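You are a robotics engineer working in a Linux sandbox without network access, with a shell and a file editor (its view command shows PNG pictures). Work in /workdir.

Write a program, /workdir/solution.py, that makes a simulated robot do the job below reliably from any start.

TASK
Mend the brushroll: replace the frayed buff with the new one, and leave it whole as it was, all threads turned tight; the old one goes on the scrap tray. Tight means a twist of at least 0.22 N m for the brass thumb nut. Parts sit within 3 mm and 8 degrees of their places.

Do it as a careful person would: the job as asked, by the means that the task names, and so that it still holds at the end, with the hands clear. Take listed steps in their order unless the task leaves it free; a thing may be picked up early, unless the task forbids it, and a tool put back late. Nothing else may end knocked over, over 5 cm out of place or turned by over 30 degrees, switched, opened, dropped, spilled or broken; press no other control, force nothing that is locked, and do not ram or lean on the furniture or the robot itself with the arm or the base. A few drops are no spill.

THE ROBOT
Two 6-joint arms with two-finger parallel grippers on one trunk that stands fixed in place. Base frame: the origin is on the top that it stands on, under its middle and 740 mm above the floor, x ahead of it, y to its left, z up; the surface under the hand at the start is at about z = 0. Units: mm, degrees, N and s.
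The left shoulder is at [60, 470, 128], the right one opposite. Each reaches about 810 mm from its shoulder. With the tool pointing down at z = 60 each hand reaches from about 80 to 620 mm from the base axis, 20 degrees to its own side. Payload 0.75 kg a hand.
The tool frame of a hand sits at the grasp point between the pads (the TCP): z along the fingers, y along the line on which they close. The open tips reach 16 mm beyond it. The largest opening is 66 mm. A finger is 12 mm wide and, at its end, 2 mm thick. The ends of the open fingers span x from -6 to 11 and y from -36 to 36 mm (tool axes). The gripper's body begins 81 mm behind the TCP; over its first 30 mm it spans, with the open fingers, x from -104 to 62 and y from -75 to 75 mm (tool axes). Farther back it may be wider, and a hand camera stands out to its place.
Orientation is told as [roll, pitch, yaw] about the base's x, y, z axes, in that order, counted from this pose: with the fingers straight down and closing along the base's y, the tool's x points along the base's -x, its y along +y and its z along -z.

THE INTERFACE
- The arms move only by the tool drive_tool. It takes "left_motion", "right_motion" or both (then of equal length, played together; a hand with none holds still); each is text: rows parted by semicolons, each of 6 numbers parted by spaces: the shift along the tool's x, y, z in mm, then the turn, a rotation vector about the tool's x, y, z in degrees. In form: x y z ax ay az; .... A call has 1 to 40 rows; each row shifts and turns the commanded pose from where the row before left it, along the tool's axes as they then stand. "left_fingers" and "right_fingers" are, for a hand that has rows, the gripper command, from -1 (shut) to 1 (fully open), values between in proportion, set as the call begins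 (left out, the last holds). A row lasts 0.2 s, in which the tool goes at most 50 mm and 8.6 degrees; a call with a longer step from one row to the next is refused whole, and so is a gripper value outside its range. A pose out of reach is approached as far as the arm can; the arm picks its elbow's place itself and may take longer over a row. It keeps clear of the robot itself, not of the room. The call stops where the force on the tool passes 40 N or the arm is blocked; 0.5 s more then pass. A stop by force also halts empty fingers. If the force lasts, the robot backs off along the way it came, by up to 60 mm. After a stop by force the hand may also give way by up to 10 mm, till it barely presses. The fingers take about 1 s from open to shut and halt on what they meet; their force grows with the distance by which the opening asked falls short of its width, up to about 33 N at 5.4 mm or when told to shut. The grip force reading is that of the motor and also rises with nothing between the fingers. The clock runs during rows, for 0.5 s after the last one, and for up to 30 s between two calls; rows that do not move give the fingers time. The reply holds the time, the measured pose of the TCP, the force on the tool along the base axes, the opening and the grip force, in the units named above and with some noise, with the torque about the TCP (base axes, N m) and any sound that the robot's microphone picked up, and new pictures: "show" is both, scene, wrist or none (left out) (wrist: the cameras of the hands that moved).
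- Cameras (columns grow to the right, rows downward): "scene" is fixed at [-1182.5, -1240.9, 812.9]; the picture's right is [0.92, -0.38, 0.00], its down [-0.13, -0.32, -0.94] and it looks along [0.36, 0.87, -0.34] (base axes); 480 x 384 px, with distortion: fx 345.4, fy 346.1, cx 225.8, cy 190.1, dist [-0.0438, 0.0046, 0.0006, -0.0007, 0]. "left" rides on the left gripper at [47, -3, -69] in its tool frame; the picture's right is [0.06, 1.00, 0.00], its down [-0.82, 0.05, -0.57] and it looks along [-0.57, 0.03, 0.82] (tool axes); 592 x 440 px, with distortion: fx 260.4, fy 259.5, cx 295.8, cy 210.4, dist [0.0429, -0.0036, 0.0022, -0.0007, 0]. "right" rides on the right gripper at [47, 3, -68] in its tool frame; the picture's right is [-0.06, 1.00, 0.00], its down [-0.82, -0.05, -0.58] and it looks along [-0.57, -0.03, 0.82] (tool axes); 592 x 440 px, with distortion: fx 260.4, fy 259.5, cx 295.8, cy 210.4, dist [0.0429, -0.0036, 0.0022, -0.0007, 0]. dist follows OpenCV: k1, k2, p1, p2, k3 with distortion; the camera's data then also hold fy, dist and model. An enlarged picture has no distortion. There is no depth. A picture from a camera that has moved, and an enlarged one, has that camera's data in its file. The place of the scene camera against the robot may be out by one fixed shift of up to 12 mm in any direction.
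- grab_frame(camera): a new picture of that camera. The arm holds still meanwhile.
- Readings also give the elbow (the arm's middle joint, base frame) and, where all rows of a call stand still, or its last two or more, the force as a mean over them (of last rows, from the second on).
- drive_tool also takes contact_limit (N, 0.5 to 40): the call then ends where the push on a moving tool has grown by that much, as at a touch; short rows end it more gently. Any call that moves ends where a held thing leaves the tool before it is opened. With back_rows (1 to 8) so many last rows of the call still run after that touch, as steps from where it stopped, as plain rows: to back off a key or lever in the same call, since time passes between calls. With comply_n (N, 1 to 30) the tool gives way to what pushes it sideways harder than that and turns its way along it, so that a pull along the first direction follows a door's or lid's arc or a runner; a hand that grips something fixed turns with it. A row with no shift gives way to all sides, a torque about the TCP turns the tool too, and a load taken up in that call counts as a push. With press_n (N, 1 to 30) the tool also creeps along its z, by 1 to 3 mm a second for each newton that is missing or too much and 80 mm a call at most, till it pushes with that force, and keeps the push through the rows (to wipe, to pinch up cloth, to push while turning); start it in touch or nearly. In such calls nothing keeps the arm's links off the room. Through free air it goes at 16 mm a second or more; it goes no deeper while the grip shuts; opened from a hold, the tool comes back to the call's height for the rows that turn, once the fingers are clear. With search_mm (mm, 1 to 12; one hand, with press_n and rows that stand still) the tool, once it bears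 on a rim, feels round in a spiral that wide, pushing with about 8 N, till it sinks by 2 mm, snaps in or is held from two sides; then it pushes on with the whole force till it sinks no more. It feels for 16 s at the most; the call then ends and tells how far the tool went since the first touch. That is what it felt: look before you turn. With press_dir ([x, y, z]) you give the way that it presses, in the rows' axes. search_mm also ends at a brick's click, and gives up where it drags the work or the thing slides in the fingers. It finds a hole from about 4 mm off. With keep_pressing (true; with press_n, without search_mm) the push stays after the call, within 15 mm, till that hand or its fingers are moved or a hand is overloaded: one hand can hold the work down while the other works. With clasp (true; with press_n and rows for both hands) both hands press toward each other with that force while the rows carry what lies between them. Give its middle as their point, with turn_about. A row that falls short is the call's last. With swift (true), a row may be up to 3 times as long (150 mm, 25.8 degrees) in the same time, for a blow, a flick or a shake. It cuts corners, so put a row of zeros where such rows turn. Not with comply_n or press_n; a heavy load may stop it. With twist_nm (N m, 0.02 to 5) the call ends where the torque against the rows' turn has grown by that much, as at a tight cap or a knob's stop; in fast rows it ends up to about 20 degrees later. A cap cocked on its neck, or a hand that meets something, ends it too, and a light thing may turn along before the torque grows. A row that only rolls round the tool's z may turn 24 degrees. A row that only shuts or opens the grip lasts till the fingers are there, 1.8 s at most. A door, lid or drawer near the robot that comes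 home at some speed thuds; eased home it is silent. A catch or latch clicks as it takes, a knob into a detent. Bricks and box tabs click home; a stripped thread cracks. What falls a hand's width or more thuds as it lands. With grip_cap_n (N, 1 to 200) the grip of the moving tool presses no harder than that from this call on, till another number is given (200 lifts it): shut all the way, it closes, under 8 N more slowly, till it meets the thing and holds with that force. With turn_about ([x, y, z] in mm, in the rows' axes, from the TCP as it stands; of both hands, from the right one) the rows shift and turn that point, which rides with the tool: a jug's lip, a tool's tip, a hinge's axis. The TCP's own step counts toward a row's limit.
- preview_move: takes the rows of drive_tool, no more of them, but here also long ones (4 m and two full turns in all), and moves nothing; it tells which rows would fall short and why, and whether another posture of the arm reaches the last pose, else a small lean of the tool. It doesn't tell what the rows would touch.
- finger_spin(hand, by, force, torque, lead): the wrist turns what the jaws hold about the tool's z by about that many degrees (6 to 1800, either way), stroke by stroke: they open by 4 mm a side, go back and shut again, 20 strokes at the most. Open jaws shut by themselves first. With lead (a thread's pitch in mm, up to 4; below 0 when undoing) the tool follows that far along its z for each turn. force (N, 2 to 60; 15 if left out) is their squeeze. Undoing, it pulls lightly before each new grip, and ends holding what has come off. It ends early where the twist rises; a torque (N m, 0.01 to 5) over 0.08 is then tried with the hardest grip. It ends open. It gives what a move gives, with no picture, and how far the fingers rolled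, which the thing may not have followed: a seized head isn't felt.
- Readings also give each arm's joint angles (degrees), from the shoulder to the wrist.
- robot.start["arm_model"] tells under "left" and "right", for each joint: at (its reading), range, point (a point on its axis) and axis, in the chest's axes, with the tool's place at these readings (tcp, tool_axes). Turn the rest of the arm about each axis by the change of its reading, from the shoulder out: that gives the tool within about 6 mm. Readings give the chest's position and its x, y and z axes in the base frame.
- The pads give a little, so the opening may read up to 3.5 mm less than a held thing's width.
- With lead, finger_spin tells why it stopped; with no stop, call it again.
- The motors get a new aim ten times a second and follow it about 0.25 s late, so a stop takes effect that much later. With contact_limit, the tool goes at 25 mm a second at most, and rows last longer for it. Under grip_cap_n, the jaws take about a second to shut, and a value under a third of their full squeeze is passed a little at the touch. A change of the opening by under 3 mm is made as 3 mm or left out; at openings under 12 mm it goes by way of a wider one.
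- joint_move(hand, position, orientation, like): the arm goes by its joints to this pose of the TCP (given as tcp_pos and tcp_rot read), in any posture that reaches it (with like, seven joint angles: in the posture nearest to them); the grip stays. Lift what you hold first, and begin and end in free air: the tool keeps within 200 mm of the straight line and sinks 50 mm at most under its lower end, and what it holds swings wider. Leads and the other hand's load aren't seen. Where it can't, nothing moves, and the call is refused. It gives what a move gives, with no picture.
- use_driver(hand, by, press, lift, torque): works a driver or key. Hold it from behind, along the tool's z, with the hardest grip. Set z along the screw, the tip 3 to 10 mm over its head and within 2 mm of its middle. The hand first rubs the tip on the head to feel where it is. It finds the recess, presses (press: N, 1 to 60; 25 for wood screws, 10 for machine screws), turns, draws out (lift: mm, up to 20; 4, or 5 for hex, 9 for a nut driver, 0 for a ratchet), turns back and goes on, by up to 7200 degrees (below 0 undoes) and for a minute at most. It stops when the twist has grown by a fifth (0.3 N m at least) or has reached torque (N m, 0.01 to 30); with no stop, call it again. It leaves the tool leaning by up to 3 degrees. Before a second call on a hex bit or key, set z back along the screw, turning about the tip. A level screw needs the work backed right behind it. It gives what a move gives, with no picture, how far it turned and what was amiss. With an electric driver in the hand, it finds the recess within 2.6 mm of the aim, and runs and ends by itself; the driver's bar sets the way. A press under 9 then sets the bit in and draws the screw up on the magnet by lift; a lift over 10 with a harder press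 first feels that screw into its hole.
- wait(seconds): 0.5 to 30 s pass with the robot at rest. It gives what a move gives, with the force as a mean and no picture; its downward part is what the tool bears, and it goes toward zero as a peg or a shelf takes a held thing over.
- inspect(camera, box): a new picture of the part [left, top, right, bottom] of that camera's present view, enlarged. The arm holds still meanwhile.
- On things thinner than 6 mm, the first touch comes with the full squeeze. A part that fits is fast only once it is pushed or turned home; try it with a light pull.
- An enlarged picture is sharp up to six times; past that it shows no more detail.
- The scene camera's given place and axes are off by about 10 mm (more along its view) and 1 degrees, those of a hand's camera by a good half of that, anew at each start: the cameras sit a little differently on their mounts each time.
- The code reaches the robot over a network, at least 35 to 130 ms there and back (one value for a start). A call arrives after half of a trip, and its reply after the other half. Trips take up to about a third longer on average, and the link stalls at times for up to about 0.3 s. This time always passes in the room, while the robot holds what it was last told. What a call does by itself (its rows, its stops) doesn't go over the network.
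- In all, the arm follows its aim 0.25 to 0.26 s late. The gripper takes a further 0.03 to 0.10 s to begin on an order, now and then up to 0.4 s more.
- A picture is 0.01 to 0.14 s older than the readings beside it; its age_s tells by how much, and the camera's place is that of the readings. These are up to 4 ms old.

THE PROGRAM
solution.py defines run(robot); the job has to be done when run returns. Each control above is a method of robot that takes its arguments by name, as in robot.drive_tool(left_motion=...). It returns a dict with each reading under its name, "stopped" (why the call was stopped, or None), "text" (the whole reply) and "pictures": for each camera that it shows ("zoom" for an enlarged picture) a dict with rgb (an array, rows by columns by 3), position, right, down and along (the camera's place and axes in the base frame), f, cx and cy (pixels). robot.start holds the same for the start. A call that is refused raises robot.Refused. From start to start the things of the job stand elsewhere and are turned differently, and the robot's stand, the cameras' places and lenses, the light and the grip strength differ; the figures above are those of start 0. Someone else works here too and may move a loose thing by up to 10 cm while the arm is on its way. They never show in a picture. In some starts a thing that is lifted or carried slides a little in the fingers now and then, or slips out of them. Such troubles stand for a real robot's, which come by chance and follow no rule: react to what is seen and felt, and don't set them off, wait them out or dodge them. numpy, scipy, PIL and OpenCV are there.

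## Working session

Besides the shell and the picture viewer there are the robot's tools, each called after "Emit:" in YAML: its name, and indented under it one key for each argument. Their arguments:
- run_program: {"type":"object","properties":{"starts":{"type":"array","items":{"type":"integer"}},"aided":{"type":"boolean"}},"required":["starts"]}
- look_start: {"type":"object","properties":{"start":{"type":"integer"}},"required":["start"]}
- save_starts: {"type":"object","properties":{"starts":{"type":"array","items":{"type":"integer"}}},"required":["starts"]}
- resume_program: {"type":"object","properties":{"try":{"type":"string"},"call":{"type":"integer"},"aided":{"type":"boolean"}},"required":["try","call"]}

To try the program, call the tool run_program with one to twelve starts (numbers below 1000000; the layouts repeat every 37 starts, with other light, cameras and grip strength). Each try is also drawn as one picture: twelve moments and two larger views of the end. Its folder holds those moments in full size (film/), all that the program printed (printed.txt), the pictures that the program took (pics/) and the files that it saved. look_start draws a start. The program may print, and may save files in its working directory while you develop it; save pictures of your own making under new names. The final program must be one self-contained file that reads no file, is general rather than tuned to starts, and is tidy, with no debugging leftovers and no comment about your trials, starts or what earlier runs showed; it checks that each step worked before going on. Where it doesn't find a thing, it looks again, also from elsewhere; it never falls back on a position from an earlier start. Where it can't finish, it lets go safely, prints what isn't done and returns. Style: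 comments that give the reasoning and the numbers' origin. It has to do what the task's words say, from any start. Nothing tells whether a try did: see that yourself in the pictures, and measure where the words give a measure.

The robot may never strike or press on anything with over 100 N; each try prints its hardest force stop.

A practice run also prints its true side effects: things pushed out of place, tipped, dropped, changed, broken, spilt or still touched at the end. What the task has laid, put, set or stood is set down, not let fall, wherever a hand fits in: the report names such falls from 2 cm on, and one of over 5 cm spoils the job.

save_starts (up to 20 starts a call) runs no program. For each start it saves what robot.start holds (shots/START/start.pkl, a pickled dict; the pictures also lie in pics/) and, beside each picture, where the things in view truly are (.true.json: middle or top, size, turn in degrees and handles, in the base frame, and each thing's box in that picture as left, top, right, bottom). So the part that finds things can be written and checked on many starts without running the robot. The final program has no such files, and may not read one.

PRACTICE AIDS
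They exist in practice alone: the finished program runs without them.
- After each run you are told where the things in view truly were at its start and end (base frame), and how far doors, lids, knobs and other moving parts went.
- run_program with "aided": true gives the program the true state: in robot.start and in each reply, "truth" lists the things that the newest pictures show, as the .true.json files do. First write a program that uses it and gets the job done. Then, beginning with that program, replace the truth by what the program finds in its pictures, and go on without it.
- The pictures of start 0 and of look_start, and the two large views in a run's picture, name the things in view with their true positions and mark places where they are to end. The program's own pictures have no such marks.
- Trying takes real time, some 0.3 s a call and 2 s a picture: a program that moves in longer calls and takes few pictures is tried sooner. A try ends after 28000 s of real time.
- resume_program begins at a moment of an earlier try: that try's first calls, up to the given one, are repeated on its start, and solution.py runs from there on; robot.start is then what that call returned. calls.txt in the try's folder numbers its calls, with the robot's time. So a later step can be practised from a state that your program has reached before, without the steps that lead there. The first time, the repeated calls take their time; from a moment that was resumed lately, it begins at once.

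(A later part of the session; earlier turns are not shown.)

Emit:
run_program:
  starts: [1,3,5,7,8,10,13,15,16,17,18,19]
  aided: true

```text
start 1: the program ran to its end; ended at 748 s after 466 calls; force stops 0; side effects: none; picture: runs/033_start1/film.png
truly, at the start (base frame, mm): brushroll stand middle [234.0, -7.0, 65.0], turned -106.0 degrees; black bristle ring middle [234.0, -7.0, 40.0], turned -106.0 degrees; black bristle ring middle [234.0, -7.0, 58.0], turned -106.0 degrees; buff middle [295.0, 172.0, 9.0], turned -69.0 degrees; tan bristle ring middle [234.0, -7.0, 94.0], turned -106.0 degrees; clamping flange middle [234.0, -7.0, 109.0], turned -106.0 degrees; brass thumb nut middle [234.0, -7.0, 124.0], turned -106.0 degrees; frayed buff middle [234.0, -7.0, 76.0], turned -106.0 degrees; scrap tray middle [278.0, -200.0, 12.0], turned -36.0 degrees; brushroll leaflet middle [553.0, 175.0, 133.0], turned -93.0 degrees; gift box leaflet middle [556.0, -318.0, 133.0], turned 89.0 degrees; shortbread middle [356.0, -470.0, 10.0], turned -6.0 degrees; moose cut-out middle [229.0, 410.0, 41.0], turned -91.0 degrees; forest cut-out middle [400.0, 430.0, 58.0], turned -91.0 degrees; fir cut-out middle [315.0, 461.0, 59.0], turned -91.0 degrees
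truly, at the end (base frame, mm): brushroll stand middle [234.0, -7.0, 65.0], turned -106.0 degrees; black bristle ring middle [234.0, -7.0, 40.0], turned -106.0 degrees; black bristle ring middle [234.0, -7.0, 58.0], turned -106.0 degrees; buff middle [234.0, -7.0, 76.0], turned -108.0 degrees; tan bristle ring middle [233.0, -7.0, 94.0], turned -107.0 degrees; clamping flange middle [234.0, -7.0, 109.0], turned -106.0 degrees; brass thumb nut middle [234.0, -7.0, 124.0], turned -108.0 degrees; frayed buff middle [281.0, -200.0, 13.0], turned -129.0 degrees; scrap tray middle [278.0, -200.0, 12.0], turned -36.0 degrees; moose cut-out middle [229.0, 410.0, 41.0], turned -91.0 degrees; fir cut-out middle [315.0, 461.0, 59.0], turned -91.0 degrees; forest cut-out middle [400.0, 430.0, 58.0], turned -91.0 degrees; shortbread middle [356.0, -470.0, 10.0], turned -6.0 degrees; slotted scene base middle [288.0, 632.0, 15.0], turned -91.0 degrees; gift box leaflet middle [556.0, -318.0, 133.0], turned 89.0 degrees; brushroll leaflet middle [553.0, 175.0, 133.0], turned -93.0 degrees
The brushroll has its new buff, the nut is tight, and the frayed buff is on the scrap tray.

start 3: the program ran to its end; ended at 755 s after 465 calls; force stops 0; side effects: none; picture: runs/033_start3/film.png
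truly, at the start (base frame, mm): brushroll stand middle [171.0, -43.0, 65.0], turned -70.0 degrees; black bristle ring middle [171.0, -43.0, 40.0], turned -70.0 degrees; black bristle ring middle [171.0, -43.0, 58.0], turned -70.0 degrees; buff middle [218.0, 105.0, 9.0], turned -52.0 degrees; tan bristle ring middle [171.0, -43.0, 94.0], turned -70.0 degrees; clamping flange middle [171.0, -43.0, 109.0], turned -70.0 degrees; brass thumb nut middle [171.0, -43.0, 124.0], turned -70.0 degrees; frayed buff middle [171.0, -43.0, 76.0], turned -70.0 degrees; scrap tray middle [207.0, -242.0, 12.0], turned 60.0 degrees; forest cut-out middle [402.0, 423.0, 58.0], turned -93.0 degrees; fir cut-out middle [319.0, 457.0, 59.0], turned -93.0 degrees; flameless candle middle [425.0, 592.0, 23.0], turned -93.0 degrees; forest scene leaflet middle [580.0, 614.0, 133.0], turned -93.0 degrees; moose cut-out middle [231.0, 408.0, 41.0], turned -93.0 degrees; shortbread middle [332.0, -475.0, 10.0], turned -8.0 degrees; slotted scene base middle [297.0, 628.0, 15.0], turned -93.0 degrees
truly, at the end (base frame, mm): brushroll stand middle [171.0, -43.0, 65.0], turned -70.0 degrees; black bristle ring middle [171.0, -43.0, 40.0], turned -70.0 degrees; black bristle ring middle [171.0, -43.0, 58.0], turned -70.0 degrees; buff middle [171.0, -43.0, 76.0], turned -70.0 degrees; tan bristle ring middle [171.0, -43.0, 94.0], turned -70.0 degrees; clamping flange middle [171.0, -43.0, 109.0], turned -70.0 degrees; brass thumb nut middle [171.0, -43.0, 124.0], turned -53.0 degrees; frayed buff middle [208.0, -242.0, 13.0], turned -100.0 degrees; scrap tray middle [207.0, -242.0, 12.0], turned 60.0 degrees; moose cut-out middle [231.0, 408.0, 41.0], turned -93.0 degrees; fir cut-out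 middle [319.0, 457.0, 59.0], turned -93.0 degrees; forest cut-out middle [402.0, 423.0, 58.0], turned -93.0 degrees; shortbread middle [332.0, -475.0, 10.0], turned -8.0 degrees; gift box leaflet middle [535.0, -330.0, 133.0], turned 87.0 degrees; slotted scene base middle [297.0, 628.0, 15.0], turned -93.0 degrees
Starting over: the hand felt its load go.
Starting over: the hand felt its load go.
The brushroll has its new buff, the nut is tight, and the frayed buff is on the scrap tray.

start 5: the program ran to its end; ended at 777 s after 464 calls; force stops 0; side effects: none; picture: runs/033_start5/film.png
truly, at the start (base frame, mm): brushroll stand middle [155.0, 127.0, 65.0], turned -108.0 degrees; buff middle [248.0, 161.0, 9.0], turned -61.0 degrees; scrap tray middle [230.0, -74.0, 12.0], turned 136.0 degrees; fir cut-out middle [290.0, 471.0, 59.0], turned -86.0 degrees; moose cut-out middle [209.0, 412.0, 41.0], turned -86.0 degrees; forest cut-out middle [377.0, 447.0, 58.0], turned -86.0 degrees; shortbread middle [414.0, -453.0, 10.0], turned -1.0 degrees; slotted scene base middle [248.0, 638.0, 15.0], turned -86.0 degrees; flameless candle middle [380.0, 617.0, 23.0], turned -86.0 degrees; forest scene leaflet middle [531.0, 658.0, 133.0], turned -86.0 degrees; brushroll leaflet middle [541.0, 206.0, 133.0], turned -91.0 degrees; gift box leaflet middle [599.0, -284.0, 133.0], turned 94.0 degrees
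truly, at the end (base frame, mm): brushroll stand middle [154.0, 127.0, 65.0], turned -109.0 degrees; black bristle ring middle [155.0, 127.0, 40.0], turned -108.0 degrees; black bristle ring middle [155.0, 127.0, 58.0], turned -108.0 degrees; buff middle [155.0, 127.0, 76.0], turned 163.0 degrees; tan bristle ring middle [155.0, 127.0, 94.0], turned -109.0 degrees; clamping flange middle [154.0, 127.0, 109.0], turned -110.0 degrees; brass thumb nut middle [154.0, 127.0, 124.0], turned -108.0 degrees; frayed buff middle [230.0, -74.0, 13.0], turned -109.0 degrees; scrap tray middle [230.0, -74.0, 12.0], turned 136.0 degrees; moose cut-out middle [209.0, 412.0, 41.0], turned -86.0 degrees; fir cut-out middle [290.0, 471.0, 59.0], turned -86.0 degrees; forest cut-out middle [377.0, 447.0, 58.0], turned -86.0 degrees; shortbread middle [414.0, -453.0, 10.0], turned -1.0 degrees; slotted scene base middle [248.0, 638.0, 15.0], turned -86.0 degrees; flameless candle middle [380.0, 617.0, 23.0], turned -86.0 degrees; brushroll leaflet middle [541.0, 206.0, 133.0], turned -91.0 degrees
Starting over: the flange has been moved.
The brushroll has its new buff, the nut is tight, and the frayed buff is on the scrap tray.

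start 7: the program ran to its end; ended at 785 s after 504 calls; force stops 0; side effects: none; picture: runs/033_start7/film.png
truly, at the start (base frame, mm): brushroll stand middle [298.0, -69.0, 65.0], turned -46.0 degrees; black bristle ring middle [298.0, -69.0, 40.0], turned -46.0 degrees; black bristle ring middle [298.0, -69.0, 58.0], turned -46.0 degrees; buff middle [360.0, 33.0, 9.0], turned -75.0 degrees; tan bristle ring middle [298.0, -69.0, 94.0], turned -46.0 degrees; clamping flange middle [298.0, -69.0, 109.0], turned -46.0 degrees; brass thumb nut middle [298.0, -69.0, 124.0], turned -46.0 degrees; frayed buff middle [298.0, -69.0, 76.0], turned -46.0 degrees; scrap tray middle [76.0, -182.0, 12.0], turned 148.0 degrees; gift box leaflet middle [534.0, -435.0, 133.0], turned 85.0 degrees; brushroll leaflet middle [539.0, 49.0, 133.0], turned -97.0 degrees; shortbread middle [324.0, -571.0, 10.0], turned -10.0 degrees; moose cut-out middle [265.0, 316.0, 41.0], turned -95.0 degrees; forest cut-out middle [436.0, 322.0, 58.0], turned -95.0 degrees; fir cut-out middle [355.0, 360.0, 59.0], turned -95.0 degrees
truly, at the end (base frame, mm): brushroll stand middle [298.0, -69.0, 65.0], turned -46.0 degrees; black bristle ring middle [298.0, -69.0, 40.0], turned -47.0 degrees; black bristle ring middle [298.0, -69.0, 58.0], turned -47.0 degrees; buff middle [298.0, -69.0, 76.0], turned 133.0 degrees; tan bristle ring middle [298.0, -69.0, 94.0], turned -43.0 degrees; clamping flange middle [298.0, -69.0, 109.0], turned -45.0 degrees; brass thumb nut middle [298.0, -69.0, 124.0], turned -33.0 degrees; frayed buff middle [77.0, -179.0, 13.0], turned -21.0 degrees; scrap tray middle [76.0, -182.0, 12.0], turned 148.0 degrees; fir cut-out middle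 [355.0, 360.0, 59.0], turned -95.0 degrees; forest cut-out middle [436.0, 322.0, 58.0], turned -95.0 degrees; slotted scene base middle [341.0, 532.0, 15.0], turned -95.0 degrees; shortbread middle [324.0, -571.0, 10.0], turned -10.0 degrees; gift box leaflet middle [534.0, -435.0, 133.0], turned 85.0 degrees
Starting over: the hand felt its load go.
Starting over: the hand felt its load go.
Starting over: the hand felt its load go.
Starting over: the thumb nut does not go on the stud.
The brushroll has its new buff, the nut is tight, and the frayed buff is on the scrap tray.

start 8: the program ran to its end; ended at 386 s after 235 calls; force stops 0; side effects: none; picture: runs/033_start8/film.png
truly, at the start (base frame, mm): brushroll stand middle [261.0, 62.0, 65.0], turned -11.0 degrees; black bristle ring middle [261.0, 62.0, 40.0], turned -11.0 degrees; black bristle ring middle [261.0, 62.0, 58.0], turned -11.0 degrees; buff middle [170.0, 107.0, 9.0], turned -38.0 degrees; tan bristle ring middle [261.0, 62.0, 94.0], turned -11.0 degrees; clamping flange middle [261.0, 62.0, 109.0], turned -11.0 degrees; brass thumb nut middle [261.0, 62.0, 124.0], turned -11.0 degrees; frayed buff middle [261.0, 62.0, 76.0], turned -11.0 degrees; scrap tray middle [242.0, -286.0, 12.0], turned -176.0 degrees; brushroll leaflet middle [522.0, 124.0, 133.0], turned -88.0 degrees; moose cut-out middle [230.0, 405.0, 41.0], turned -92.0 degrees; gift box leaflet middle [543.0, -330.0, 133.0], turned 88.0 degrees; forest cut-out middle [401.0, 421.0, 58.0], turned -92.0 degrees; fir cut-out middle [317.0, 454.0, 59.0], turned -92.0 degrees; shortbread middle [341.0, -477.0, 10.0], turned -7.0 degrees; green gift box right front ear middle [684.0, -105.0, 2.0],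 turned to -0.0 degrees (shut 90.0, open 0.0)
truly, at the end (base frame, mm): 
truly, parts that move: green gift box right front ear turns from 90 (shut) to 0 (open) degrees: -0 at the start, -0 to -0 on the way, -0 at the end
Starting over: the hand felt its load go.
Starting over: the thumb nut is not between the fingers.
Starting over: the thumb nut is not between the fingers.
Starting over: the thumb nut is not between the fingers.
Starting over: the thumb nut is not between the fingers.
Starting over: the thumb nut is not between the fingers.
Starting over: the thumb nut is not between the fingers.
Starting over: the thumb nut is not between the fingers.
Starting over: the thumb nut is not between the fingers.
Starting over: the thumb nut is not between the fingers.
Starting over: the thumb nut is not between the fingers.
Starting over: the thumb nut is not between the fingers.
Stopped: the thumb nut could not be put aside. Not done: thumb nut aside, flange aside, tan ring aside, frayed buff on the scrap tray, new buff on the spindle, tan ring on the spindle, flange on the spindle, thumb nut on the spindle.

start 10: the program ran to its end; ended at 799 s after 503 calls; force stops 0; side effects: none; picture: runs/033_start10/film.png
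truly, at the start (base frame, mm): brushroll stand middle [213.0, 170.0, 65.0], turned -162.0 degrees; buff middle [350.0, 143.0, 9.0], turned -110.0 degrees; tan bristle ring middle [213.0, 170.0, 94.0], turned -162.0 degrees; scrap tray middle [202.0, -94.0, 12.0], turned 54.0 degrees; fir cut-out middle [340.0, 455.0, 59.0], turned -96.0 degrees; forest cut-out middle [421.0, 415.0, 58.0], turned -96.0 degrees; shortbread middle [294.0, -476.0, 10.0], turned -11.0 degrees; flameless candle middle [455.0, 582.0, 23.0], turned -96.0 degrees; gift box leaflet middle [506.0, -344.0, 133.0], turned 84.0 degrees; slotted scene base middle [330.0, 627.0, 15.0], turned -96.0 degrees; forest scene leaflet middle [612.0, 595.0, 133.0], turned -96.0 degrees; brushroll leaflet middle [523.0, 107.0, 133.0], turned -97.0 degrees
truly, at the end (base frame, mm): brushroll stand middle [212.0, 170.0, 65.0], turned -162.0 degrees; black bristle ring middle [212.0, 171.0, 40.0], turned -162.0 degrees; black bristle ring middle [212.0, 171.0, 58.0], turned -162.0 degrees; buff middle [212.0, 171.0, 76.0], turned -72.0 degrees; tan bristle ring middle [212.0, 170.0, 94.0], turned -159.0 degrees; clamping flange middle [213.0, 170.0, 109.0], turned -162.0 degrees; brass thumb nut middle [212.0, 170.0, 124.0], turned -167.0 degrees; frayed buff middle [200.0, -95.0, 13.0], turned 142.0 degrees; scrap tray middle [202.0, -94.0, 12.0], turned 54.0 degrees; fir cut-out middle [340.0, 455.0, 59.0], turned -96.0 degrees; shortbread middle [294.0, -476.0, 10.0], turned -11.0 degrees; forest cut-out middle [421.0, 415.0, 58.0], turned -96.0 degrees; gift box leaflet middle [506.0, -344.0, 133.0], turned 84.0 degrees; slotted scene base middle [330.0, 627.0, 15.0], turned -96.0 degrees; brushroll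 leaflet middle [523.0, 107.0, 133.0], turned -97.0 degrees
The brushroll has its new buff, the nut is tight, and the frayed buff is on the scrap tray.

start 13: the program ran to its end; ended at 898 s after 509 calls; force stops 0; side effects: none; picture: runs/033_start13/film.png
truly, at the start (base frame, mm): brushroll stand middle [184.0, -38.0, 65.0], turned -87.0 degrees; black bristle ring middle [184.0, -38.0, 40.0], turned -87.0 degrees; black bristle ring middle [184.0, -38.0, 58.0], turned -87.0 degrees; buff middle [192.0, 118.0, 9.0], turned -41.0 degrees; tan bristle ring middle [184.0, -38.0, 94.0], turned -87.0 degrees; clamping flange middle [184.0, -38.0, 109.0], turned -87.0 degrees; brass thumb nut middle [184.0, -38.0, 124.0], turned -87.0 degrees; frayed buff middle [184.0, -38.0, 76.0], turned -87.0 degrees; scrap tray middle [356.0, 113.0, 12.0], turned 0.0 degrees; brushroll leaflet middle [563.0, 123.0, 133.0], turned -89.0 degrees; gift box leaflet middle [568.0, -322.0, 133.0], turned 91.0 degrees; moose cut-out middle [222.0, 397.0, 41.0], turned -89.0 degrees; shortbread middle [374.0, -479.0, 10.0], turned -4.0 degrees; forest cut-out middle [392.0, 421.0, 58.0], turned -89.0 degrees; fir cut-out middle [306.0, 451.0, 59.0], turned -89.0 degrees
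truly, at the end (base frame, mm): brushroll stand middle [184.0, -39.0, 65.0], turned -87.0 degrees; black bristle ring middle [183.0, -39.0, 40.0], turned -87.0 degrees; black bristle ring middle [183.0, -39.0, 58.0], turned -87.0 degrees; buff middle [184.0, -39.0, 76.0], turned -86.0 degrees; tan bristle ring middle [183.0, -39.0, 94.0], turned -87.0 degrees; clamping flange middle [184.0, -39.0, 109.0], turned -87.0 degrees; brass thumb nut middle [184.0, -39.0, 124.0], turned -78.0 degrees; frayed buff middle [357.0, 111.0, 13.0], turned -91.0 degrees; scrap tray middle [356.0, 113.0, 12.0], turned 0.0 degrees; moose cut-out middle [222.0, 397.0, 41.0], turned -89.0 degrees; fir cut-out middle [306.0, 451.0, 59.0], turned -89.0 degrees; forest cut-out middle [392.0, 421.0, 58.0], turned -89.0 degrees; shortbread middle [374.0, -479.0, 10.0], turned -4.0 degrees; slotted scene base middle [275.0, 620.0, 15.0], turned -89.0 degrees; flameless candle middle [405.0, 592.0, 23.0], turned -89.0 degrees; gift box leaflet middle [568.0, -322.0, 133.0], turned 91.0 degrees
Starting over: the new buff sits badly in the hand.
Starting over: the new buff has been moved.
The brushroll has its new buff, the nut is tight, and the frayed buff is on the scrap tray.

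start 15: the program ran to its end; ended at 823 s after 525 calls; force stops 0; side effects: none; picture: runs/033_start15/film.png
truly, at the start (base frame, mm): brushroll stand middle [266.0, 76.0, 65.0], turned -82.0 degrees; black bristle ring middle [266.0, 76.0, 40.0], turned -82.0 degrees; black bristle ring middle [266.0, 76.0, 58.0], turned -82.0 degrees; buff middle [282.0, 196.0, 9.0], turned -50.0 degrees; tan bristle ring middle [266.0, 76.0, 94.0], turned -82.0 degrees; clamping flange middle [266.0, 76.0, 109.0], turned -82.0 degrees; brass thumb nut middle [266.0, 76.0, 124.0], turned -82.0 degrees; frayed buff middle [266.0, 76.0, 76.0], turned -82.0 degrees; scrap tray middle [211.0, -130.0, 12.0], turned 4.0 degrees; brushroll leaflet middle [505.0, 137.0, 133.0], turned -83.0 degrees; moose cut-out middle [209.0, 413.0, 41.0], turned -90.0 degrees; gift box leaflet middle [549.0, -309.0, 133.0], turned 90.0 degrees; forest cut-out middle [379.0, 436.0, 58.0], turned -90.0 degrees; fir cut-out middle [294.0, 466.0, 59.0], turned -90.0 degrees; green gift box right front ear middle [682.0, -80.0, 2.0], turned to -0.0 degrees (shut 90.0, open 0.0)
truly, at the end (base frame, mm): brushroll stand middle [266.0, 76.0, 65.0], turned -82.0 degrees; black bristle ring middle [266.0, 77.0, 40.0], turned -83.0 degrees; black bristle ring middle [266.0, 77.0, 58.0], turned -83.0 degrees; buff middle [266.0, 76.0, 76.0], turned -175.0 degrees; tan bristle ring middle [266.0, 76.0, 94.0], turned -83.0 degrees; clamping flange middle [266.0, 76.0, 109.0], turned -83.0 degrees; brass thumb nut middle [266.0, 76.0, 124.0], turned -63.0 degrees; frayed buff middle [209.0, -129.0, 13.0], turned -133.0 degrees; scrap tray middle [209.0, -130.0, 12.0],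 turned 5.0 degrees; moose cut-out middle [209.0, 413.0, 41.0], turned -90.0 degrees; fir cut-out middle [294.0, 466.0, 59.0], turned -90.0 degrees; forest cut-out middle [379.0, 436.0, 58.0], turned -90.0 degrees; shortbread middle [353.0, -464.0, 10.0], turned -5.0 degrees; slotted scene base middle [264.0, 636.0, 15.0], turned -90.0 degrees; gift box leaflet middle [549.0, -309.0, 133.0], turned 90.0 degrees; flameless candle middle [394.0, 606.0, 23.0], turned -90.0 degrees
truly, parts that move: green gift box right front ear turns from 90 (shut) to 0 (open) degrees: -0 at the start, -0 to -0 on the way, -0 at the end
Starting over: the hand felt its load go.
Starting over: the tan ring does not go down the spindle.
The brushroll has its new buff, the nut is tight, and the frayed buff is on the scrap tray.

start 16: the program ran to its end; ended at 1047 s after 624 calls; force stops 0; side effects: none; picture: runs/033_start16/film.png
truly, at the start (base frame, mm): brushroll stand middle [210.0, -32.0, 65.0], turned -46.0 degrees; black bristle ring middle [210.0, -32.0, 40.0], turned -46.0 degrees; black bristle ring middle [210.0, -32.0, 58.0], turned -46.0 degrees; buff middle [221.0, 132.0, 9.0], turned -51.0 degrees; tan bristle ring middle [210.0, -32.0, 94.0], turned -46.0 degrees; clamping flange middle [210.0, -32.0, 109.0], turned -46.0 degrees; brass thumb nut middle [210.0, -32.0, 124.0], turned -46.0 degrees; frayed buff middle [210.0, -32.0, 76.0], turned -46.0 degrees; scrap tray middle [346.0, -268.0, 12.0], turned -88.0 degrees; gift box leaflet middle [542.0, -372.0, 133.0], turned 85.0 degrees; shortbread middle [333.0, -509.0, 10.0], turned -10.0 degrees; brushroll leaflet middle [505.0, 76.0, 133.0], turned -94.0 degrees; moose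 cut-out middle [267.0, 377.0, 41.0], turned -95.0 degrees; forest cut-out middle [438.0, 385.0, 58.0], turned -95.0 degrees
truly, at the end (base frame, mm): brushroll stand middle [211.0, -34.0, 65.0], turned -46.0 degrees; black bristle ring middle [211.0, -34.0, 40.0], turned -47.0 degrees; black bristle ring middle [211.0, -34.0, 58.0], turned -47.0 degrees; buff middle [212.0, -34.0, 76.0], turned -46.0 degrees; tan bristle ring middle [212.0, -34.0, 94.0], turned -46.0 degrees; clamping flange middle [212.0, -34.0, 109.0], turned -46.0 degrees; brass thumb nut middle [211.0, -34.0, 124.0], turned 36.0 degrees; frayed buff middle [349.0, -269.0, 13.0], turned -42.0 degrees; scrap tray middle [346.0, -268.0, 12.0], turned -88.0 degrees; moose cut-out middle [267.0, 377.0, 41.0], turned -95.0 degrees; fir cut-out middle [356.0, 422.0, 59.0], turned -95.0 degrees; shortbread middle [333.0, -509.0, 10.0], turned -10.0 degrees; forest cut-out middle [438.0, 385.0, 58.0], turned -95.0 degrees; slotted scene base middle [341.0, 594.0, 15.0], turned -95.0 degrees; gift box leaflet middle [542.0, -372.0, 133.0], turned 85.0 degrees
Starting over: the hand felt its load go.
Starting over: the thumb nut does not get tight.
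The brushroll has its new buff, the nut is tight, and the frayed buff is on the scrap tray.

start 17: the program ran to its end; ended at 968 s after 573 calls; force stops 0; side effects: none; picture: runs/033_start17/film.png
truly, at the start (base frame, mm): brushroll stand middle [165.0, -13.0, 65.0], turned -89.0 degrees; black bristle ring middle [165.0, -13.0, 40.0], turned -89.0 degrees; black bristle ring middle [165.0, -13.0, 58.0], turned -89.0 degrees; buff middle [254.0, 62.0, 9.0], turned -91.0 degrees; tan bristle ring middle [165.0, -13.0, 94.0], turned -89.0 degrees; clamping flange middle [165.0, -13.0, 109.0], turned -89.0 degrees; brass thumb nut middle [165.0, -13.0, 124.0], turned -89.0 degrees; frayed buff middle [165.0, -13.0, 76.0], turned -89.0 degrees; scrap tray middle [256.0, -266.0, 12.0], turned -179.0 degrees; brushroll leaflet middle [541.0, 96.0, 133.0], turned -87.0 degrees; gift box leaflet middle [567.0, -375.0, 133.0], turned 91.0 degrees; shortbread middle [374.0, -535.0, 10.0], turned -4.0 degrees; moose cut-out middle [211.0, 339.0, 41.0], turned -89.0 degrees; forest cut-out middle [381.0, 366.0, 58.0], turned -89.0 degrees; fir cut-out middle [295.0, 394.0, 59.0], turned -89.0 degrees
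truly, at the end (base frame, mm): brushroll stand middle [169.0, -14.0, 65.0], turned -92.0 degrees; black bristle ring middle [168.0, -14.0, 40.0], turned -92.0 degrees; black bristle ring middle [168.0, -14.0, 58.0], turned -92.0 degrees; buff middle [168.0, -14.0, 76.0], turned 177.0 degrees; tan bristle ring middle [168.0, -14.0, 94.0], turned -93.0 degrees; clamping flange middle [168.0, -14.0, 109.0], turned -93.0 degrees; brass thumb nut middle [169.0, -14.0, 124.0], turned -106.0 degrees; frayed buff middle [223.0, -317.0, 13.0], turned -113.0 degrees; scrap tray middle [221.0, -316.0, 12.0], turned -179.0 degrees; moose cut-out middle [211.0, 339.0, 41.0], turned -89.0 degrees; forest cut-out middle [381.0, 366.0, 58.0], turned -89.0 degrees; slotted scene base middle [261.0, 563.0, 15.0], turned -89.0 degrees; shortbread middle [374.0, -535.0, 10.0], turned -4.0 degrees; gift box leaflet middle [567.0, -375.0, 133.0], turned 91.0 degrees; forest scene leaflet middle [545.0, 570.0, 133.0], turned -89.0 degrees
Starting over: something is in the way under the frayed buff.
Starting over: the hand felt its load go.
The brushroll has its new buff, the nut is tight, and the frayed buff is on the scrap tray.

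start 18: the program ran to its end; ended at 1004 s after 615 calls; force stops 0; side effects: none; picture: runs/033_start18/film.png
truly, at the start (base frame, mm): brushroll stand middle [312.0, -8.0, 65.0], turned -90.0 degrees; black bristle ring middle [312.0, -8.0, 40.0], turned -90.0 degrees; black bristle ring middle [312.0, -8.0, 58.0], turned -90.0 degrees; buff middle [232.0, 113.0, 9.0], turned -45.0 degrees; tan bristle ring middle [312.0, -8.0, 94.0], turned -90.0 degrees; clamping flange middle [312.0, -8.0, 109.0], turned -90.0 degrees; brass thumb nut middle [312.0, -8.0, 124.0], turned -90.0 degrees; frayed buff middle [312.0, -8.0, 76.0], turned -90.0 degrees; scrap tray middle [220.0, -248.0, 12.0], turned -177.0 degrees; brushroll leaflet middle [505.0, 70.0, 133.0], turned -88.0 degrees; gift box leaflet middle [569.0, -375.0, 133.0], turned 91.0 degrees; forest cut-out middle [381.0, 366.0, 58.0], turned -89.0 degrees; fir cut-out middle [295.0, 393.0, 59.0], turned -89.0 degrees; shortbread middle [377.0, -535.0, 10.0], turned -3.0 degrees
truly, at the end (base frame, mm): brushroll stand middle [308.0, -8.0, 65.0], turned -95.0 degrees; black bristle ring middle [308.0, -8.0, 40.0], turned -94.0 degrees; black bristle ring middle [308.0, -8.0, 58.0], turned -94.0 degrees; buff middle [308.0, -8.0, 76.0], turned 85.0 degrees; tan bristle ring middle [308.0, -8.0, 94.0], turned -95.0 degrees; clamping flange middle [308.0, -8.0, 109.0], turned -5.0 degrees; brass thumb nut middle [308.0, -8.0, 124.0], turned -72.0 degrees; frayed buff middle [224.0, -254.0, 13.0], turned -118.0 degrees; scrap tray middle [224.0, -251.0, 12.0], turned -177.0 degrees; fir cut-out middle [295.0, 393.0, 59.0], turned -89.0 degrees; forest cut-out middle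 [381.0, 366.0, 58.0], turned -89.0 degrees; slotted scene base middle [260.0, 563.0, 15.0], turned -89.0 degrees; shortbread middle [377.0, -535.0, 10.0], turned -3.0 degrees; gift box leaflet middle [569.0, -375.0, 133.0], turned 91.0 degrees; forest scene leaflet middle [544.0, 570.0, 133.0], turned -89.0 degrees
Starting over: the hand felt its load go.
Starting over: the spindle is not where it was.
Starting over: the hand felt its load go.
The brushroll has its new buff, the nut is tight, and the frayed buff is on the scrap tray.

start 19: the program ran to its end; ended at 1095 s after 659 calls; force stops 0; side effects: none; picture: runs/033_start19/film.png
truly, at the start (base frame, mm): brushroll stand middle [246.0, 60.0, 65.0], turned -101.0 degrees; black bristle ring middle [246.0, 60.0, 40.0], turned -101.0 degrees; black bristle ring middle [246.0, 60.0, 58.0], turned -101.0 degrees; buff middle [341.0, 218.0, 9.0], turned -78.0 degrees; tan bristle ring middle [246.0, 60.0, 94.0], turned -101.0 degrees; clamping flange middle [246.0, 60.0, 109.0], turned -101.0 degrees; brass thumb nut middle [246.0, 60.0, 124.0], turned -101.0 degrees; frayed buff middle [246.0, 60.0, 76.0], turned -101.0 degrees; scrap tray middle [185.0, -244.0, 12.0], turned -128.0 degrees; brushroll leaflet middle [545.0, 180.0, 133.0], turned -92.0 degrees; forest cut-out middle [369.0, 444.0, 58.0], turned -90.0 degrees; moose cut-out middle [199.0, 423.0, 41.0], turned -90.0 degrees; gift box leaflet middle [533.0, -302.0, 133.0], turned 90.0 degrees; fir cut-out middle [284.0, 475.0, 59.0], turned -90.0 degrees
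truly, at the end (base frame, mm): brushroll stand middle [247.0, 61.0, 65.0], turned -100.0 degrees; black bristle ring middle [247.0, 61.0, 40.0], turned -100.0 degrees; black bristle ring middle [247.0, 61.0, 58.0], turned -100.0 degrees; buff middle [247.0, 62.0, 76.0], turned -100.0 degrees; tan bristle ring middle [247.0, 61.0, 94.0], turned -101.0 degrees; clamping flange middle [247.0, 62.0, 109.0], turned -101.0 degrees; brass thumb nut middle [247.0, 61.0, 124.0], turned 83.0 degrees; frayed buff middle [189.0, -244.0, 13.0], turned -136.0 degrees; scrap tray middle [188.0, -245.0, 12.0], turned -128.0 degrees; moose cut-out middle [199.0, 423.0, 41.0], turned -90.0 degrees; fir cut-out middle [284.0, 475.0, 59.0], turned -90.0 degrees; forest cut-out middle [369.0, 444.0, 58.0], turned -90.0 degrees; shortbread middle [335.0, -456.0, 10.0], turned -5.0 degrees; gift box leaflet middle [533.0, -302.0, 133.0], turned 90.0 degrees; slotted scene base middle [255.0, 645.0, 15.0], turned -90.0 degrees; brushroll leaflet middle [545.0, 180.0, 133.0], turned -92.0 degrees
Starting over: the hand felt its load go.
Starting over: the hand felt its load go.
Starting over: the thumb nut does not get tight.
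The brushroll has its new buff, the nut is tight, and the frayed buff is on the scrap tray.
```

```bash
cd /workdir && cat > mh <<'E'
#!/bin/bash
# mh rundir pattern before after
./lg $1 "${5:-glide\|stroke\|TEXT.*stopped}" | grep -m${6:-1} -B$3 -A$4 "$2" | sed 's/\.0\b//g; s/,//g'
E
chmod +x mh; echo == 8; ./mh 033_start8 MISHAP 9 16; echo == 13; ./mh 033_start13 MISHAP 6 14
```

```text
== 8
 SEE sight v018 thumb nut [264.8 61.9 142.5] n [ 0.01 -0.01 1. ] share 0.96 score 0.68 yel 1.12 side 16.3
 settled 0 [ 0.25 -0.47 -0.33]
gripped thumb nut c94 t=205 l [263.4 63.2 144] [-0.1 0.5 -63.6] F [-0.6 0.3 3.6] Tz 0 w 32.3 23.1 
 TRUE brass thumb nut [260 62 134] 9 0
 TRUE brass thumb nut [260 62 137] 9 0
 TRUE brass thumb nut [260 62 141] 9 0
 TRUE brass thumb nut [260 61 143] 9 0
 TEXT c99 heard: thud
STOPPED c99 t=211 l [190.1 186.6 180.3] [0.1 -0.6 -65.7] F [-0.1 -0.9 0] Tz 0.05 w 0 23 stopped in row 7 (left hand): the held thing left the to
MISHAP the hand felt its load go
unloaded c100 t=212 l [190.7 186.8 180.4] [0.3 -0.6 -65.7] F [0.6 -0.8 0.4] Tz -0.01 w 0 23.2 
 SEE sight v019 thumb nut [260.2 68.1 140.9] n [-0.01 -0.01 1. ] share 0.78 score 0.74 yel 0.04 side -11.3
 settled 1 [ 0.08 -0.99 -1.55]
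MISHAP the thumb nut is not between the fingers
 SEE sight v020 thumb nut [260.7 68.4 140.7] n [-0.01 -0.01 1. ] share 0.76 score 0.73 yel 0.05 side -11
 settled 0 [-0.28 -0.07 0.89]
MISHAP the thumb nut is not between the fingers
 SEE sight v021 thumb nut [260.4 68.5 140.9] n [-0.01 -0.01 1. ] share 0.75 score 0.74 yel 0.05 side -11
 settled 0 [-0.41 -0.68 0.02]
MISHAP the thumb nut is not between the fingers
 SEE sight v022 thumb nut [260.5 68.2 141.2] n [-0.01 -0.01 1. ] share 0.75 score 0.73 yel 0.05 side -11
 settled 0 [-0.17 0.2 -1.12]
MISHAP the thumb nut is not between the fingers
 SEE sight v023 thumb nut [260.6 68.3 140.6] n [-0.02 -0. 1. ] share 0.78 score 0.74 yel 0.05 side -11
 settled 0 [ 0.38 -0.19 1.07]
MISHAP the thumb nut is not between the fingers
== 13
STOPPED c260 t=483 l [184.3 121 20.5] [0.1 0.2 -80.6] F [0.2 0.3 1.5] Tz -0.02 w 51.7 0.1 stopped in row 1 (left hand): the held thing left the tool
gripped new buff c260 t=483 l [184.3 121 20.5] [0.1 0.2 -80.6] F [0.2 0.3 1.5] Tz -0.02 w 51.7 0.1 stopped in row 1 (left hand): the held thing left
 TRUE buff [191 121 9] -40 0
 TRUE buff [192 119 9] -39 0
 SEE tip v048 spindle's tip [175.6 -36.7 130] n [0. 0. 1.] share 1.00 score 0.97 yel 0.06 side 3
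 SEE hand v049 new buff [-0.7 -3.7 -4.1] n [ 0.03 0.02 -1. ] share 0.26 score 0.15 yel 0.38 side -8.6
MISHAP the new buff sits badly in the hand
 SEE hand v050 new buff [6.1 -0.1 -11.5] n [ 0.01 0.02 -1. ] share 0.33 score 0.17 yel 0.39 side -6.5
unloaded c267 t=495 l [219 -42.1 169.2] [0.6 -0 -7] F [0.5 -3.2 0.9] Tz 0 w 0 9.3 
 SEE sight v051 new buff [183.4 121.1 18.7] n [-0. -0.01 1. ] share 0.97 score 0.95 yel 0.06 side -39
 TRUE buff [156 77 9] -40 0
 settled 0 [ 0.08 1.09 -2.22]
 SEE again v052 new buff [184.9 119.2 13.2] n [0.07 0.19 0.98] share 0.08 score 0.05 yel 0.37 side 7.6
MISHAP the new buff has been moved
 SEE sight v053 new buff [187.4 121.9 21.7] n [0. 0. 1.] share 0.00 score 0.08 yel 0.33 side -0.2
outlines [array([146. 80. 18.]) array([352. 114. 18.])]
 SEE sight v057 new buff [148.8 76.4 16.2] n [-0. 0. 1.] share 0.99 score 0.95 yel 0.07 side -39.5
 settled 2 [-0.65 0.71 2.04]
 SEE again v058 new buff [149.1 76.1 16.3] n [-0. 0.01 1. ] share 1.00 score 0.95 yel 0.09 side -39.2
 TRUE buff [155 75 9] -40 0
STOPPED c300 t=559 r [148.3 75.7 19.4] [-0.1 0.2 100.5] F [-0.5 -3.5 -0.3] Tz -0.01 w 50.3 3.8 stopped in row 1 (right hand): the held thing left the 
```

```bash
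cd /workdir && grep -H twists runs/033_*/log.txt | sed 's/runs.033_//; s/.log.txt//'; echo == 16; ./mh 033_start16 'nut on' 4 18 'TRUE\|glide\|stroke\|TEXT'| cut -c1-130; echo == 19;  ./mh 033_start19 'nut on' 4 16 'TRUE\|glide\|stroke\|TEXT' | cut -c1-130
```

```text
start1:twists [0.   0.02 0.47 0.46] 0.09
start10:twists [0.29 0.04 0.08 0.07 0.3 ] 0.08
start13:twists [0.12 0.47 0.   0.36] 0.07
start15:twists [0.27 0.41 0.4 ] 0.06
start16:twists [ 0.   -0.03 -0.07 -0.06 -0.03 -0.04 -0.03 -0.01  0.01 -0.01 -0.02 -0.04 -0.08 -0.07 -0.01 -0.03 -0.03 -0.04 -0.03 -0.02] 0.09
start16:twists [0.25 0.41 0.4 ] 0.08499999999999999
start17:twists [0.15 0.46 0.31] 0.09
start18:twists [0.39 0.1  0.17 0.26 0.36] 0.07500000000000001
start19:twists [ 0.01 -0.03 -0.07 -0.05 -0.02 -0.05 -0.04 -0.02 -0.   -0.06 -0.05 -0.05 -0.04 -0.05 -0.   -0.01 -0.03 -0.06 -0.04 -0.02] 0.08499999999999999
start19:twists [0.24 0.38 0.49] 0.08
start3:twists [0.12 0.47 0.37] 0.08
start5:twists [0.23 0.19 0.47 0.35] 0.10500000000000001
start7:twists [0.39 0.55] 0.07500000000000001
== 16
gripped thumb nut c380 t=576 r [126.2 -177 23.9] [0.2 0.2 77.4] F [-0.3 -0.9 1] Tz -0.05 w 32.4 22.9 
 SEE tip v064 spindle's tip [206.9 -34.7 130] n [0. 0. 1.] share 1.00 score 0.90 yel 0.07 side 44.3
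 SEE hand v065 thumb nut [-0.7 0.6 3.1] n [-0. -0. -1.] share 0.98 score 0.81 yel 1.09 side 3.9
 settled 2 [ 0.27 0.21 -0.91]
nut on short 3.4 c397 t=596 r [206.7 -35.6 145.4] [-0.3 -0.3 71.3] F [1.3 2 7] Tz -0.06 w 32.4 22.1 
run down c405 t=614 r [207.1 -35.1 136.8] [0.5 0.8 -80.7] F [-0.2 1.3 -0.4] Tz 0.15 w 32.6 8.2 
run down c409 t=629 r [207.4 -35.4 136.7] [0.5 0.7 -80.6] F [0.7 1.4 -0.3] Tz 0.11 w 32.6 9.1 
run down c413 t=643 r [207.2 -35.4 136.7] [0.5 0.7 -80.7] F [0.3 1.4 0.5] Tz 0.08 w 32.6 9.4 
run down c417 t=657 r [207.2 -35.5 136.4] [0.4 0.7 -80.7] F [0.3 1.7 -0.1] Tz 0.1 w 32.6 9.4 
run down c421 t=672 r [207.2 -35.6 136.4] [0.4 0.7 -80.7] F [1.7 2.9 0.1] Tz 0.06 w 32.6 9.8 
run down c425 t=688 r [207.3 -36.2 136.4] [0.3 0.5 -80.9] F [0.1 0.5 0.6] Tz 0.08 w 32.6 9.1 
STOPPED c429 t=706 r [203.9 -22 143.5] [1.5 3.8 -80.4] F [1.5 8.6 -3.8] Tz 0.03 w 8.8 3.4 stopped in row 30 (right hand): the held
burst c431 t=708 r [198.7 -19 145.6] [1 4.3 -85.3] F [-0.1 8 3.5] Tz 0.09 w 0 25.6 
burst c436 t=714 r [194 -23.1 146.5] [1.1 -3.5 64.4] F [-3 -1.8 0.3] Tz 0.06 w 0 25.8 
burst c439 t=718 r [195.3 -22.6 147] [1.7 -3.5 58.2] F [-1.7 -0.4 0.9] Tz 0.02 w 0 23.3 
burst c442 t=721 r [195.8 -22.9 147.3] [1.9 -3.3 52.3] F [-1.2 0.3 0.1] Tz 0.03 w 0 22.9 
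burst c445 t=724 r [196.3 -22.4 147.3] [2.3 -3.1 46.2] F [-1.1 0.1 0.3] Tz 0.06 w 0 25.8 
burst c448 t=727 r [197.1 -22 147.1] [2.5 -2.9 40.1] F [-0.5 2.2 1.1] Tz 0.05 w 0 25.6 
burst c451 t=731 r [198 -21.7 147.1] [2.9 -2.7 33.9] F [-0.4 2.3 1.4] Tz 0.06 w 0 26 
burst c454 t=734 r [197.5 -22.4 147.1] [3.3 -2.1 27.9] F [-1.2 1.1 1.4] Tz 0.08 w 0 25.1 
burst c457 t=737 r [197.1 -22 146.6] [3.3 -2 22] F [-0.7 2.1 1.3] Tz 0.1 w 0 25.1 
burst c460 t=740 r [195.6 -22.3 146.4] [3.5 -1.4 16] F [-2.2 1 1] Tz 0.08 w 0 24.5 
burst c463 t=744 r [196.7 -21.9 146.9] [3.7 -1.2 10.1] F [-1 2 1.2] Tz 0.07 w 0 23.1 
== 19
gripped thumb nut c415 t=632 l [109.1 145.5 22.7] [0 -0.1 -81.5] F [-0.7 -0.4 0.8] Tz 0.03 w 32.6 22.5 
 SEE tip v068 spindle's tip [248.2 60.7 130] n [0. 0. 1.] share 1.00 score 0.96 yel 0.03 side -11.5
 SEE hand v069 thumb nut [-1.3 0.8 2.6] n [-0. 0. -1.] share 0.99 score 0.80 yel 1.25 side -3.5
 settled 1 [-0.33 0.37 0.34]
nut on short 2.7 c432 t=652 l [246.6 61.5 144.2] [0.2 -0.4 -65.3] F [0.8 -0.2 6.6] Tz 0.04 w 32.6 21.7 
run down c440 t=670 l [247.1 60.7 138.2] [0.4 0.9 144.9] F [0 -0.8 0.1] Tz 0.08 w 33.3 8.1 
run down c444 t=684 l [246.6 61 137.5] [0.4 0.8 145] F [-1.3 0.8 -0.2] Tz 0.09 w 33 7.9 
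run down c448 t=697 l [247.4 60.6 137.7] [0.4 0.9 145.3] F [0.1 -2 -1] Tz 0.06 w 32.6 8.3 
run down c452 t=710 l [246.7 60.9 137.3] [0.4 0.9 145.3] F [0.4 -0.6 0.1] Tz 0.07 w 32.6 9.1 
run down c456 t=724 l [246.7 61.2 137] [0.3 0.8 145.1] F [0.4 -0.2 -0.9] Tz 0.1 w 32.6 9.3 
run down c460 t=737 l [246.4 61 136.7] [0.4 0.8 145.4] F [-0.5 -1.3 -0.6] Tz 0.12 w 32.6 9.5 
STOPPED c464 t=752 l [261.8 54.3 143.6] [1.8 3.9 146.2] F [2.8 -7.9 -2.6] Tz 0.04 w 5.4 2.4 stopped in row 30 (left hand): the hel
burst c466 t=754 l [261.2 52.8 144.5] [1.3 4.4 140.5] F [3 -6.8 -1.7] Tz 0.09 w 0 22.9 
burst c471 t=762 l [267.2 62.1 146.5] [1.5 -3.5 -69.2] F [0.6 2.7 0.4] Tz 0.05 w 0 23.2 
burst c474 t=765 l [266.9 61.2 146.2] [2 -3.4 -75.7] F [2 2.5 0.9] Tz 0.01 w 0 25.6 
burst c477 t=768 l [266.9 59.9 146.8] [2 -3.5 -81.3] F [1 0.8 0.7] Tz 0.03 w 0 25.9 
burst c480 t=772 l [266 59.8 147] [2.3 -3.2 -87.8] F [0.3 1.6 0.4] Tz 0.06 w 0 25.7 
burst c483 t=775 l [266 59.2 146.5] [2.6 -3 -93.7] F [1.3 0.1 0.3] Tz 0.03 w 0 25.5 
burst c486 t=779 l [266 59 145.9] [3 -2.7 -99.7] F [2.2 -1 1.1] Tz 0.04 w 0 25.8 
burst c489 t=782 l [265.7 58.4 146.1] [3.4 -2.3 -105.8] F [1.6 -1 1.6] Tz 0.06 w 0 25.9 
burst c492 t=786 l [265.4 58.8 146.5] [3.5 -2 -111.8] F [1 1 1.1] Tz 0.08 w 0 25.3 
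```

```bash
cd /workdir && for s in 16 19; do echo == $s; ./lg 033_start$s 'glide\|TEXT' | grep -A400 -m1 'nut on' | grep 'TRUE brass\|nut on\|MISHAP\|run down\|stroke\|STOP\|twists\|SEE' | sed 's/\.0\b//g; s/,//g; s/TRUE brass thumb nut//; s/ F \[.*Tz/ Tz/; s/ t=[0-9]* [lr] \[[^]]*\]//' | cut -c1-70 | tr '\n' ';' | cut -c1-3300; echo; done
```

```text
== 16
nut on short 3.4 c397 [-0.3 -0.3 71.3] Tz -0.06 w 32.4 22.1 ;  [210 -32 131] 176 0;  [210 -32 130] -125 0;run down c405 [0.5 0.8 -80.7] Tz 0.15 w 32.6 8.2 ;  [210 -32 129] -66 0;run down c409 [0.5 0.7 -80.6] Tz 0.11 w 32.6 9.1 ;  [210 -32 128] -6 0;run down c413 [0.5 0.7 -80.7] Tz 0.08 w 32.6 9.4 ;  [210 -33 127] 54 0;run down c417 [0.4 0.7 -80.7] Tz 0.1 w 32.6 9.4 ;  [210 -32 127] 54 0;  [210 -33 127] 54 0;  [210 -33 126] 114 0;run down c421 [0.4 0.7 -80.7] Tz 0.06 w 32.6 9.8 ;  [210 -33 125] 174 0;run down c425 [0.3 0.5 -80.9] Tz 0.08 w 32.6 9.1 ;  [211 -40 128] -35 3;STOPPED c429 [1.5 3.8 -80.4] Tz 0.03 w 8.8 3.4 stopped in row 30 (righ;  [212 -34 125] -27 1;  [211 -33 124] -25 0;  [211 -33 124] -41 0;  [222 -17 133] -41 9;  [211 -33 124] -92 0;  [211 -33 124] -90 0;  [211 -33 124] -78 0;  [211 -33 124] -77 0;  [211 -33 124] -74 0;  [211 -33 124] -73 0;  [211 -33 124] -38 0;  [211 -33 124] -41 0;  [211 -33 124] -1 0;  [211 -33 124] -13 0;  [211 -33 125] 40 0;  [211 -33 124] 10 0;  [211 -33 125] 66 0;  [211 -33 125] 45 0;  [211 -33 125] 109 0;  [211 -33 125] 72 0;  [211 -33 125] 138 0;  [211 -33 125] 107 0;  [211 -33 125] 167 0;  [211 -33 125] 129 0;  [211 -33 125] 170 0;  [211 -33 125] 130 0;  [211 -33 125] 167 0;  [211 -33 125] 130 0;  [211 -33 125] 162 0;  [211 -33 125] 105 0;  [211 -33 125] 104 0;  [211 -33 125] 134 0;  [211 -33 125] 73 0;  [211 -33 125] 88 0;  [211 -33 125] 43 0;  [211 -33 125] 41 0;  [211 -33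 125] 57 0;  [211 -33 124] 12 0;  [211 -33 125] 25 0;twists [ 0. -0.03 -0.07 -0.06 -0.03 -0.04 -0.03 -0.01 0.01 -0.01 -0.02;MISHAP the thumb nut does not get tight; SEE sight v066 thumb nut [208.6 -36.1 134.9] n [0.01 0.01 1. ] share ;  [211 -33 125] 171 0;  [211 -34 126] 111 0;stroke c512 [0.3 -0.4 -142.6] Tz -0.09 w 32.4 22.2 ;  [211 -34 127] 51 0;stroke c516 [0.3 -0.3 -142.8] Tz -0.1 w 32.2 22.7 ;  [211 -34 128] -8 0;stroke c520 [0.4 -0.6 -142.2] Tz -0.07 w 32.4 22.6 ;  [211 -34 129] -69 0;stroke c524 [0.4 -0.8 -142.6] Tz -0.05 w 32.4 22.2 ;  [211 -34 129] -68 0;  [211 -34 130] -129 0;stroke c528 [0.3 -0.4 -142.6] Tz -0.09 w 32.2 22.5 ;  [211 -34 130] -128 0;  [211 -34 131] 171 0;stroke c532 [0.3 -0.6 -142.9] Tz -0.06 w 32.2 23.1 ;  [211 -34 131] 172 0;  [211 -34 131] 171 0;  [212 -34 132] 111 1;stroke c536 [0.3 -0.5 -142.7] Tz -0.06 w 32.2 22.3 ;  [212 -34 132] 112 0;  [211 -34 132] 111 0;  [211 -34 132] 50 1;stroke c540 [0.3 -0.5 -143] Tz -0.05 w 32.2 22.7 ;  [211 -34 132] 51 0; SEE sight v067 thumb nut [208.7 -36.5 142.2] n [0.01 0. 1. ] share 0.;  [212 -34 132] 52 0;  [212 -34 134] 52 0;  [212 -34 138] 52 0;  [212 -33 143] 52 0;  [225 6 163] 52 1; SEE tip v068 spindle's tip [208.2 -36.2 130] n [0. 0. 1.] share 1.00 ; SEE hand v069 thumb nut [-0.6 0.1 3.6] n [-0.01 -0.01 -1. ] share 0.9;  [213 -36 150] 52 2;  [213 -36 147] 52 2;  [205 -30 157] 52 1;  [211 -35 140] 52 0;  [204 -31 154] 52 1;  [212 -33 140] 52 1;  [204 -32 158] 52 1;  [211 -34 142] 52 1;  [204 -31 157] 52 1;  [212 -33 140] 52 1;  [205 -30 157] 52 1;  [212 -34 140] 52 0;  [212 -33 139] 52 0;  [212 -34 136] 52 0;  [211 -34 134] 52 1;  [211 -34 132] 52 0;nut on short 3.6 c575 [-0.2 -0.7 70.8] Tz -0.05 w 32.4 22.3 ;  [211 -34 131] -98 0;  [211 -34 131] -97 0;  [211 -34 130] -36 0;run down c583 [1.2 0.9 -81.1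] Tz 0.1 w 32.6 9.4 ;  [211 -34 129] 24 0;run down c587

== 19
nut on short 2.7 c432 [0.2 -0.4 -65.3] Tz 0.04 w 32.6 21.7 ;  [246 60 131] 107 0;  [246 60 130] 165 0;run down c440 [0.4 0.9 144.9] Tz 0.08 w 33.3 8.1 ;  [246 60 129] -137 0;run down c444 [0.4 0.8 145] Tz 0.09 w 33 7.9 ;  [246 60 128] -79 0;run down c448 [0.4 0.9 145.3] Tz 0.06 w 32.6 8.3 ;  [246 60 127] -19 0;run down c452 [0.4 0.9 145.3] Tz 0.07 w 32.6 9.1 ;  [246 60 126] 40 0;run down c456 [0.3 0.8 145.1] Tz 0.1 w 32.6 9.3 ;  [246 60 125] 101 0;run down c460 [0.4 0.8 145.4] Tz 0.12 w 32.6 9.5 ;  [244 65 127] -106 2;STOPPED c464 [1.8 3.9 146.2] Tz 0.04 w 5.4 2.4 stopped in row 30 (left;  [245 66 127] -105 3;  [245 66 127] -104 2;  [247 61 124] -104 0;  [248 44 132] -128 8;  [247 61 124] -173 0;  [247 61 124] -172 0;  [247 61 124] -170 0;  [247 61 124] -166 0;  [247 61 124] -159 0;  [247 61 124] -156 0;  [247 61 124] -121 0;  [247 61 124] -128 0;  [247 61 124] -85 0;  [247 61 124] -90 0;  [247 61 125] -45 0;  [247 61 124] -62 0;  [247 61 125] -12 0;  [247 61 125] -33 0;  [247 61 125] 28 0;  [247 61 125] 2 0;  [247 61 125] 63 0;  [247 61 125] 28 0;  [247 61 125] 92 0;  [247 61 125] 63 0;  [247 61 125] 121 0;  [247 61 125] 87 0;  [247 61 125] 144 0;  [247 61 125] 116 0;  [247 61 125] 115 0;  [247 61 125] 169 0;  [247 61 125] 121 0;  [247 61 125] 166 0;  [247 61 125] 114 0;  [247 61 125] 138 0;  [247 61 125] 85 0;  [247 61 125] 102 0;  [247 61 125] 59 0;  [247 61 125] 81 0;twists [ 0.01 -0.03 -0.07 -0.05 -0.02 -0.05 -0.04 -0.02 -0. -0.06 -0.0;MISHAP the thumb nut does not get tight; SEE sight v070 thumb nut [248.8 61.9 135.4] n [ 0.01 -0.01 1. ] share;  [247 61 125] -130 0;  [247 61 127] 168 0;stroke c547 [0.5 -0.7 84.1] Tz -0.1 w 33 21.8 ;  [247 61 127] 165 0;  [247 61 128] 101 0;stroke c551 [0.2 -0.5 84] Tz -0.08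 w 32.3 21.7 ;  [247 61 128] 100 0;  [247 61 129] 40 0;stroke c555 [0.6 -0.7 84.3] Tz -0.06 w 32.3 22.8 ;  [247 61 130] -21 0;stroke c559 [0.2 -0.7 83.8] Tz -0.09 w 32.3 22.4 ;  [247 61 131] -82 0;stroke c563 [0.2 -0.2 84.1] Tz -0.1 w 32.3 21.9 ;  [247 61 132] -142 0;stroke c567 [0.1 -0.4 83.9] Tz -0.1 w 32.3 21.9 ;  [247 61 132] 157 0;stroke c571 [0.3 -0.5 83.9] Tz -0.04 w 32.3 21.7 ;  [247 61 132] 158 0;  [247 61 132] 98 1;stroke c575 [0.4 -0.5 83.8] Tz -0.08 w 32.3 22.7 ;  [247 61 132] 98 0; SEE sight v071 thumb nut [248.6 61.9 141.8] n [ 0. -0. 1.] share 0.96;  [247 62 132] 98 0;  [247 61 137] 98 0;  [247 62 141] 98 0;  [247 62 142] 98 0;  [247 62 143] 98 1;  [248 61 144] 98 0;  [264 24 167] 98 1; SEE tip v072 spindle's tip [248.9 61.8 130] n [-0. 0. 1.] share 1.00 ; SEE hand v073 thumb nut [-0.5 0.6 1.7] n [-0.01 0. -1. ] share 1.00 s;  [247 62 150] 98 2;  [247 63 147] 98 2;  [241 58 158] 98 1;  [248 62 139] 98 0;  [242 58 157] 98 1;  [247 60 143] 98 0;  [239 58 158] 98 1;  [247 61 142] 98 0;  [247 61 140] 98 0;  [247 61 138] 98 0;  [247 61 136] 98 0;  [247 61 135] 98 1;  [247 61 132] 98 0;nut on short 2.7 c611 [0.2 -0.5 -65.1] Tz 0.06 w 32.3 22.9 ;  [247 61 131] -51 0;  [247 61 130] 11 0;run down c618 [0.2 0.8 145.2] Tz 0.05 w 32.6 9 ;  [247 61 130] 10 0;  [247 61 129] 71 0;run down c622 [0.4 0.8 145.3] Tz 0.07 w 32.6 9.7 ;  [247 61 128] 130 0;run down c626 [0.2 0.7 145] Tz 0.1 w 32.6 8.5 ;  [247 61 127] -169 0;run down c630 [0.3 0.6 145.2] Tz 0.09 w 32.6 9.2 ;  [247 61 127] -170 0;  [247 61 126] -109 0;run down c634 [0.3 0.8 
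```

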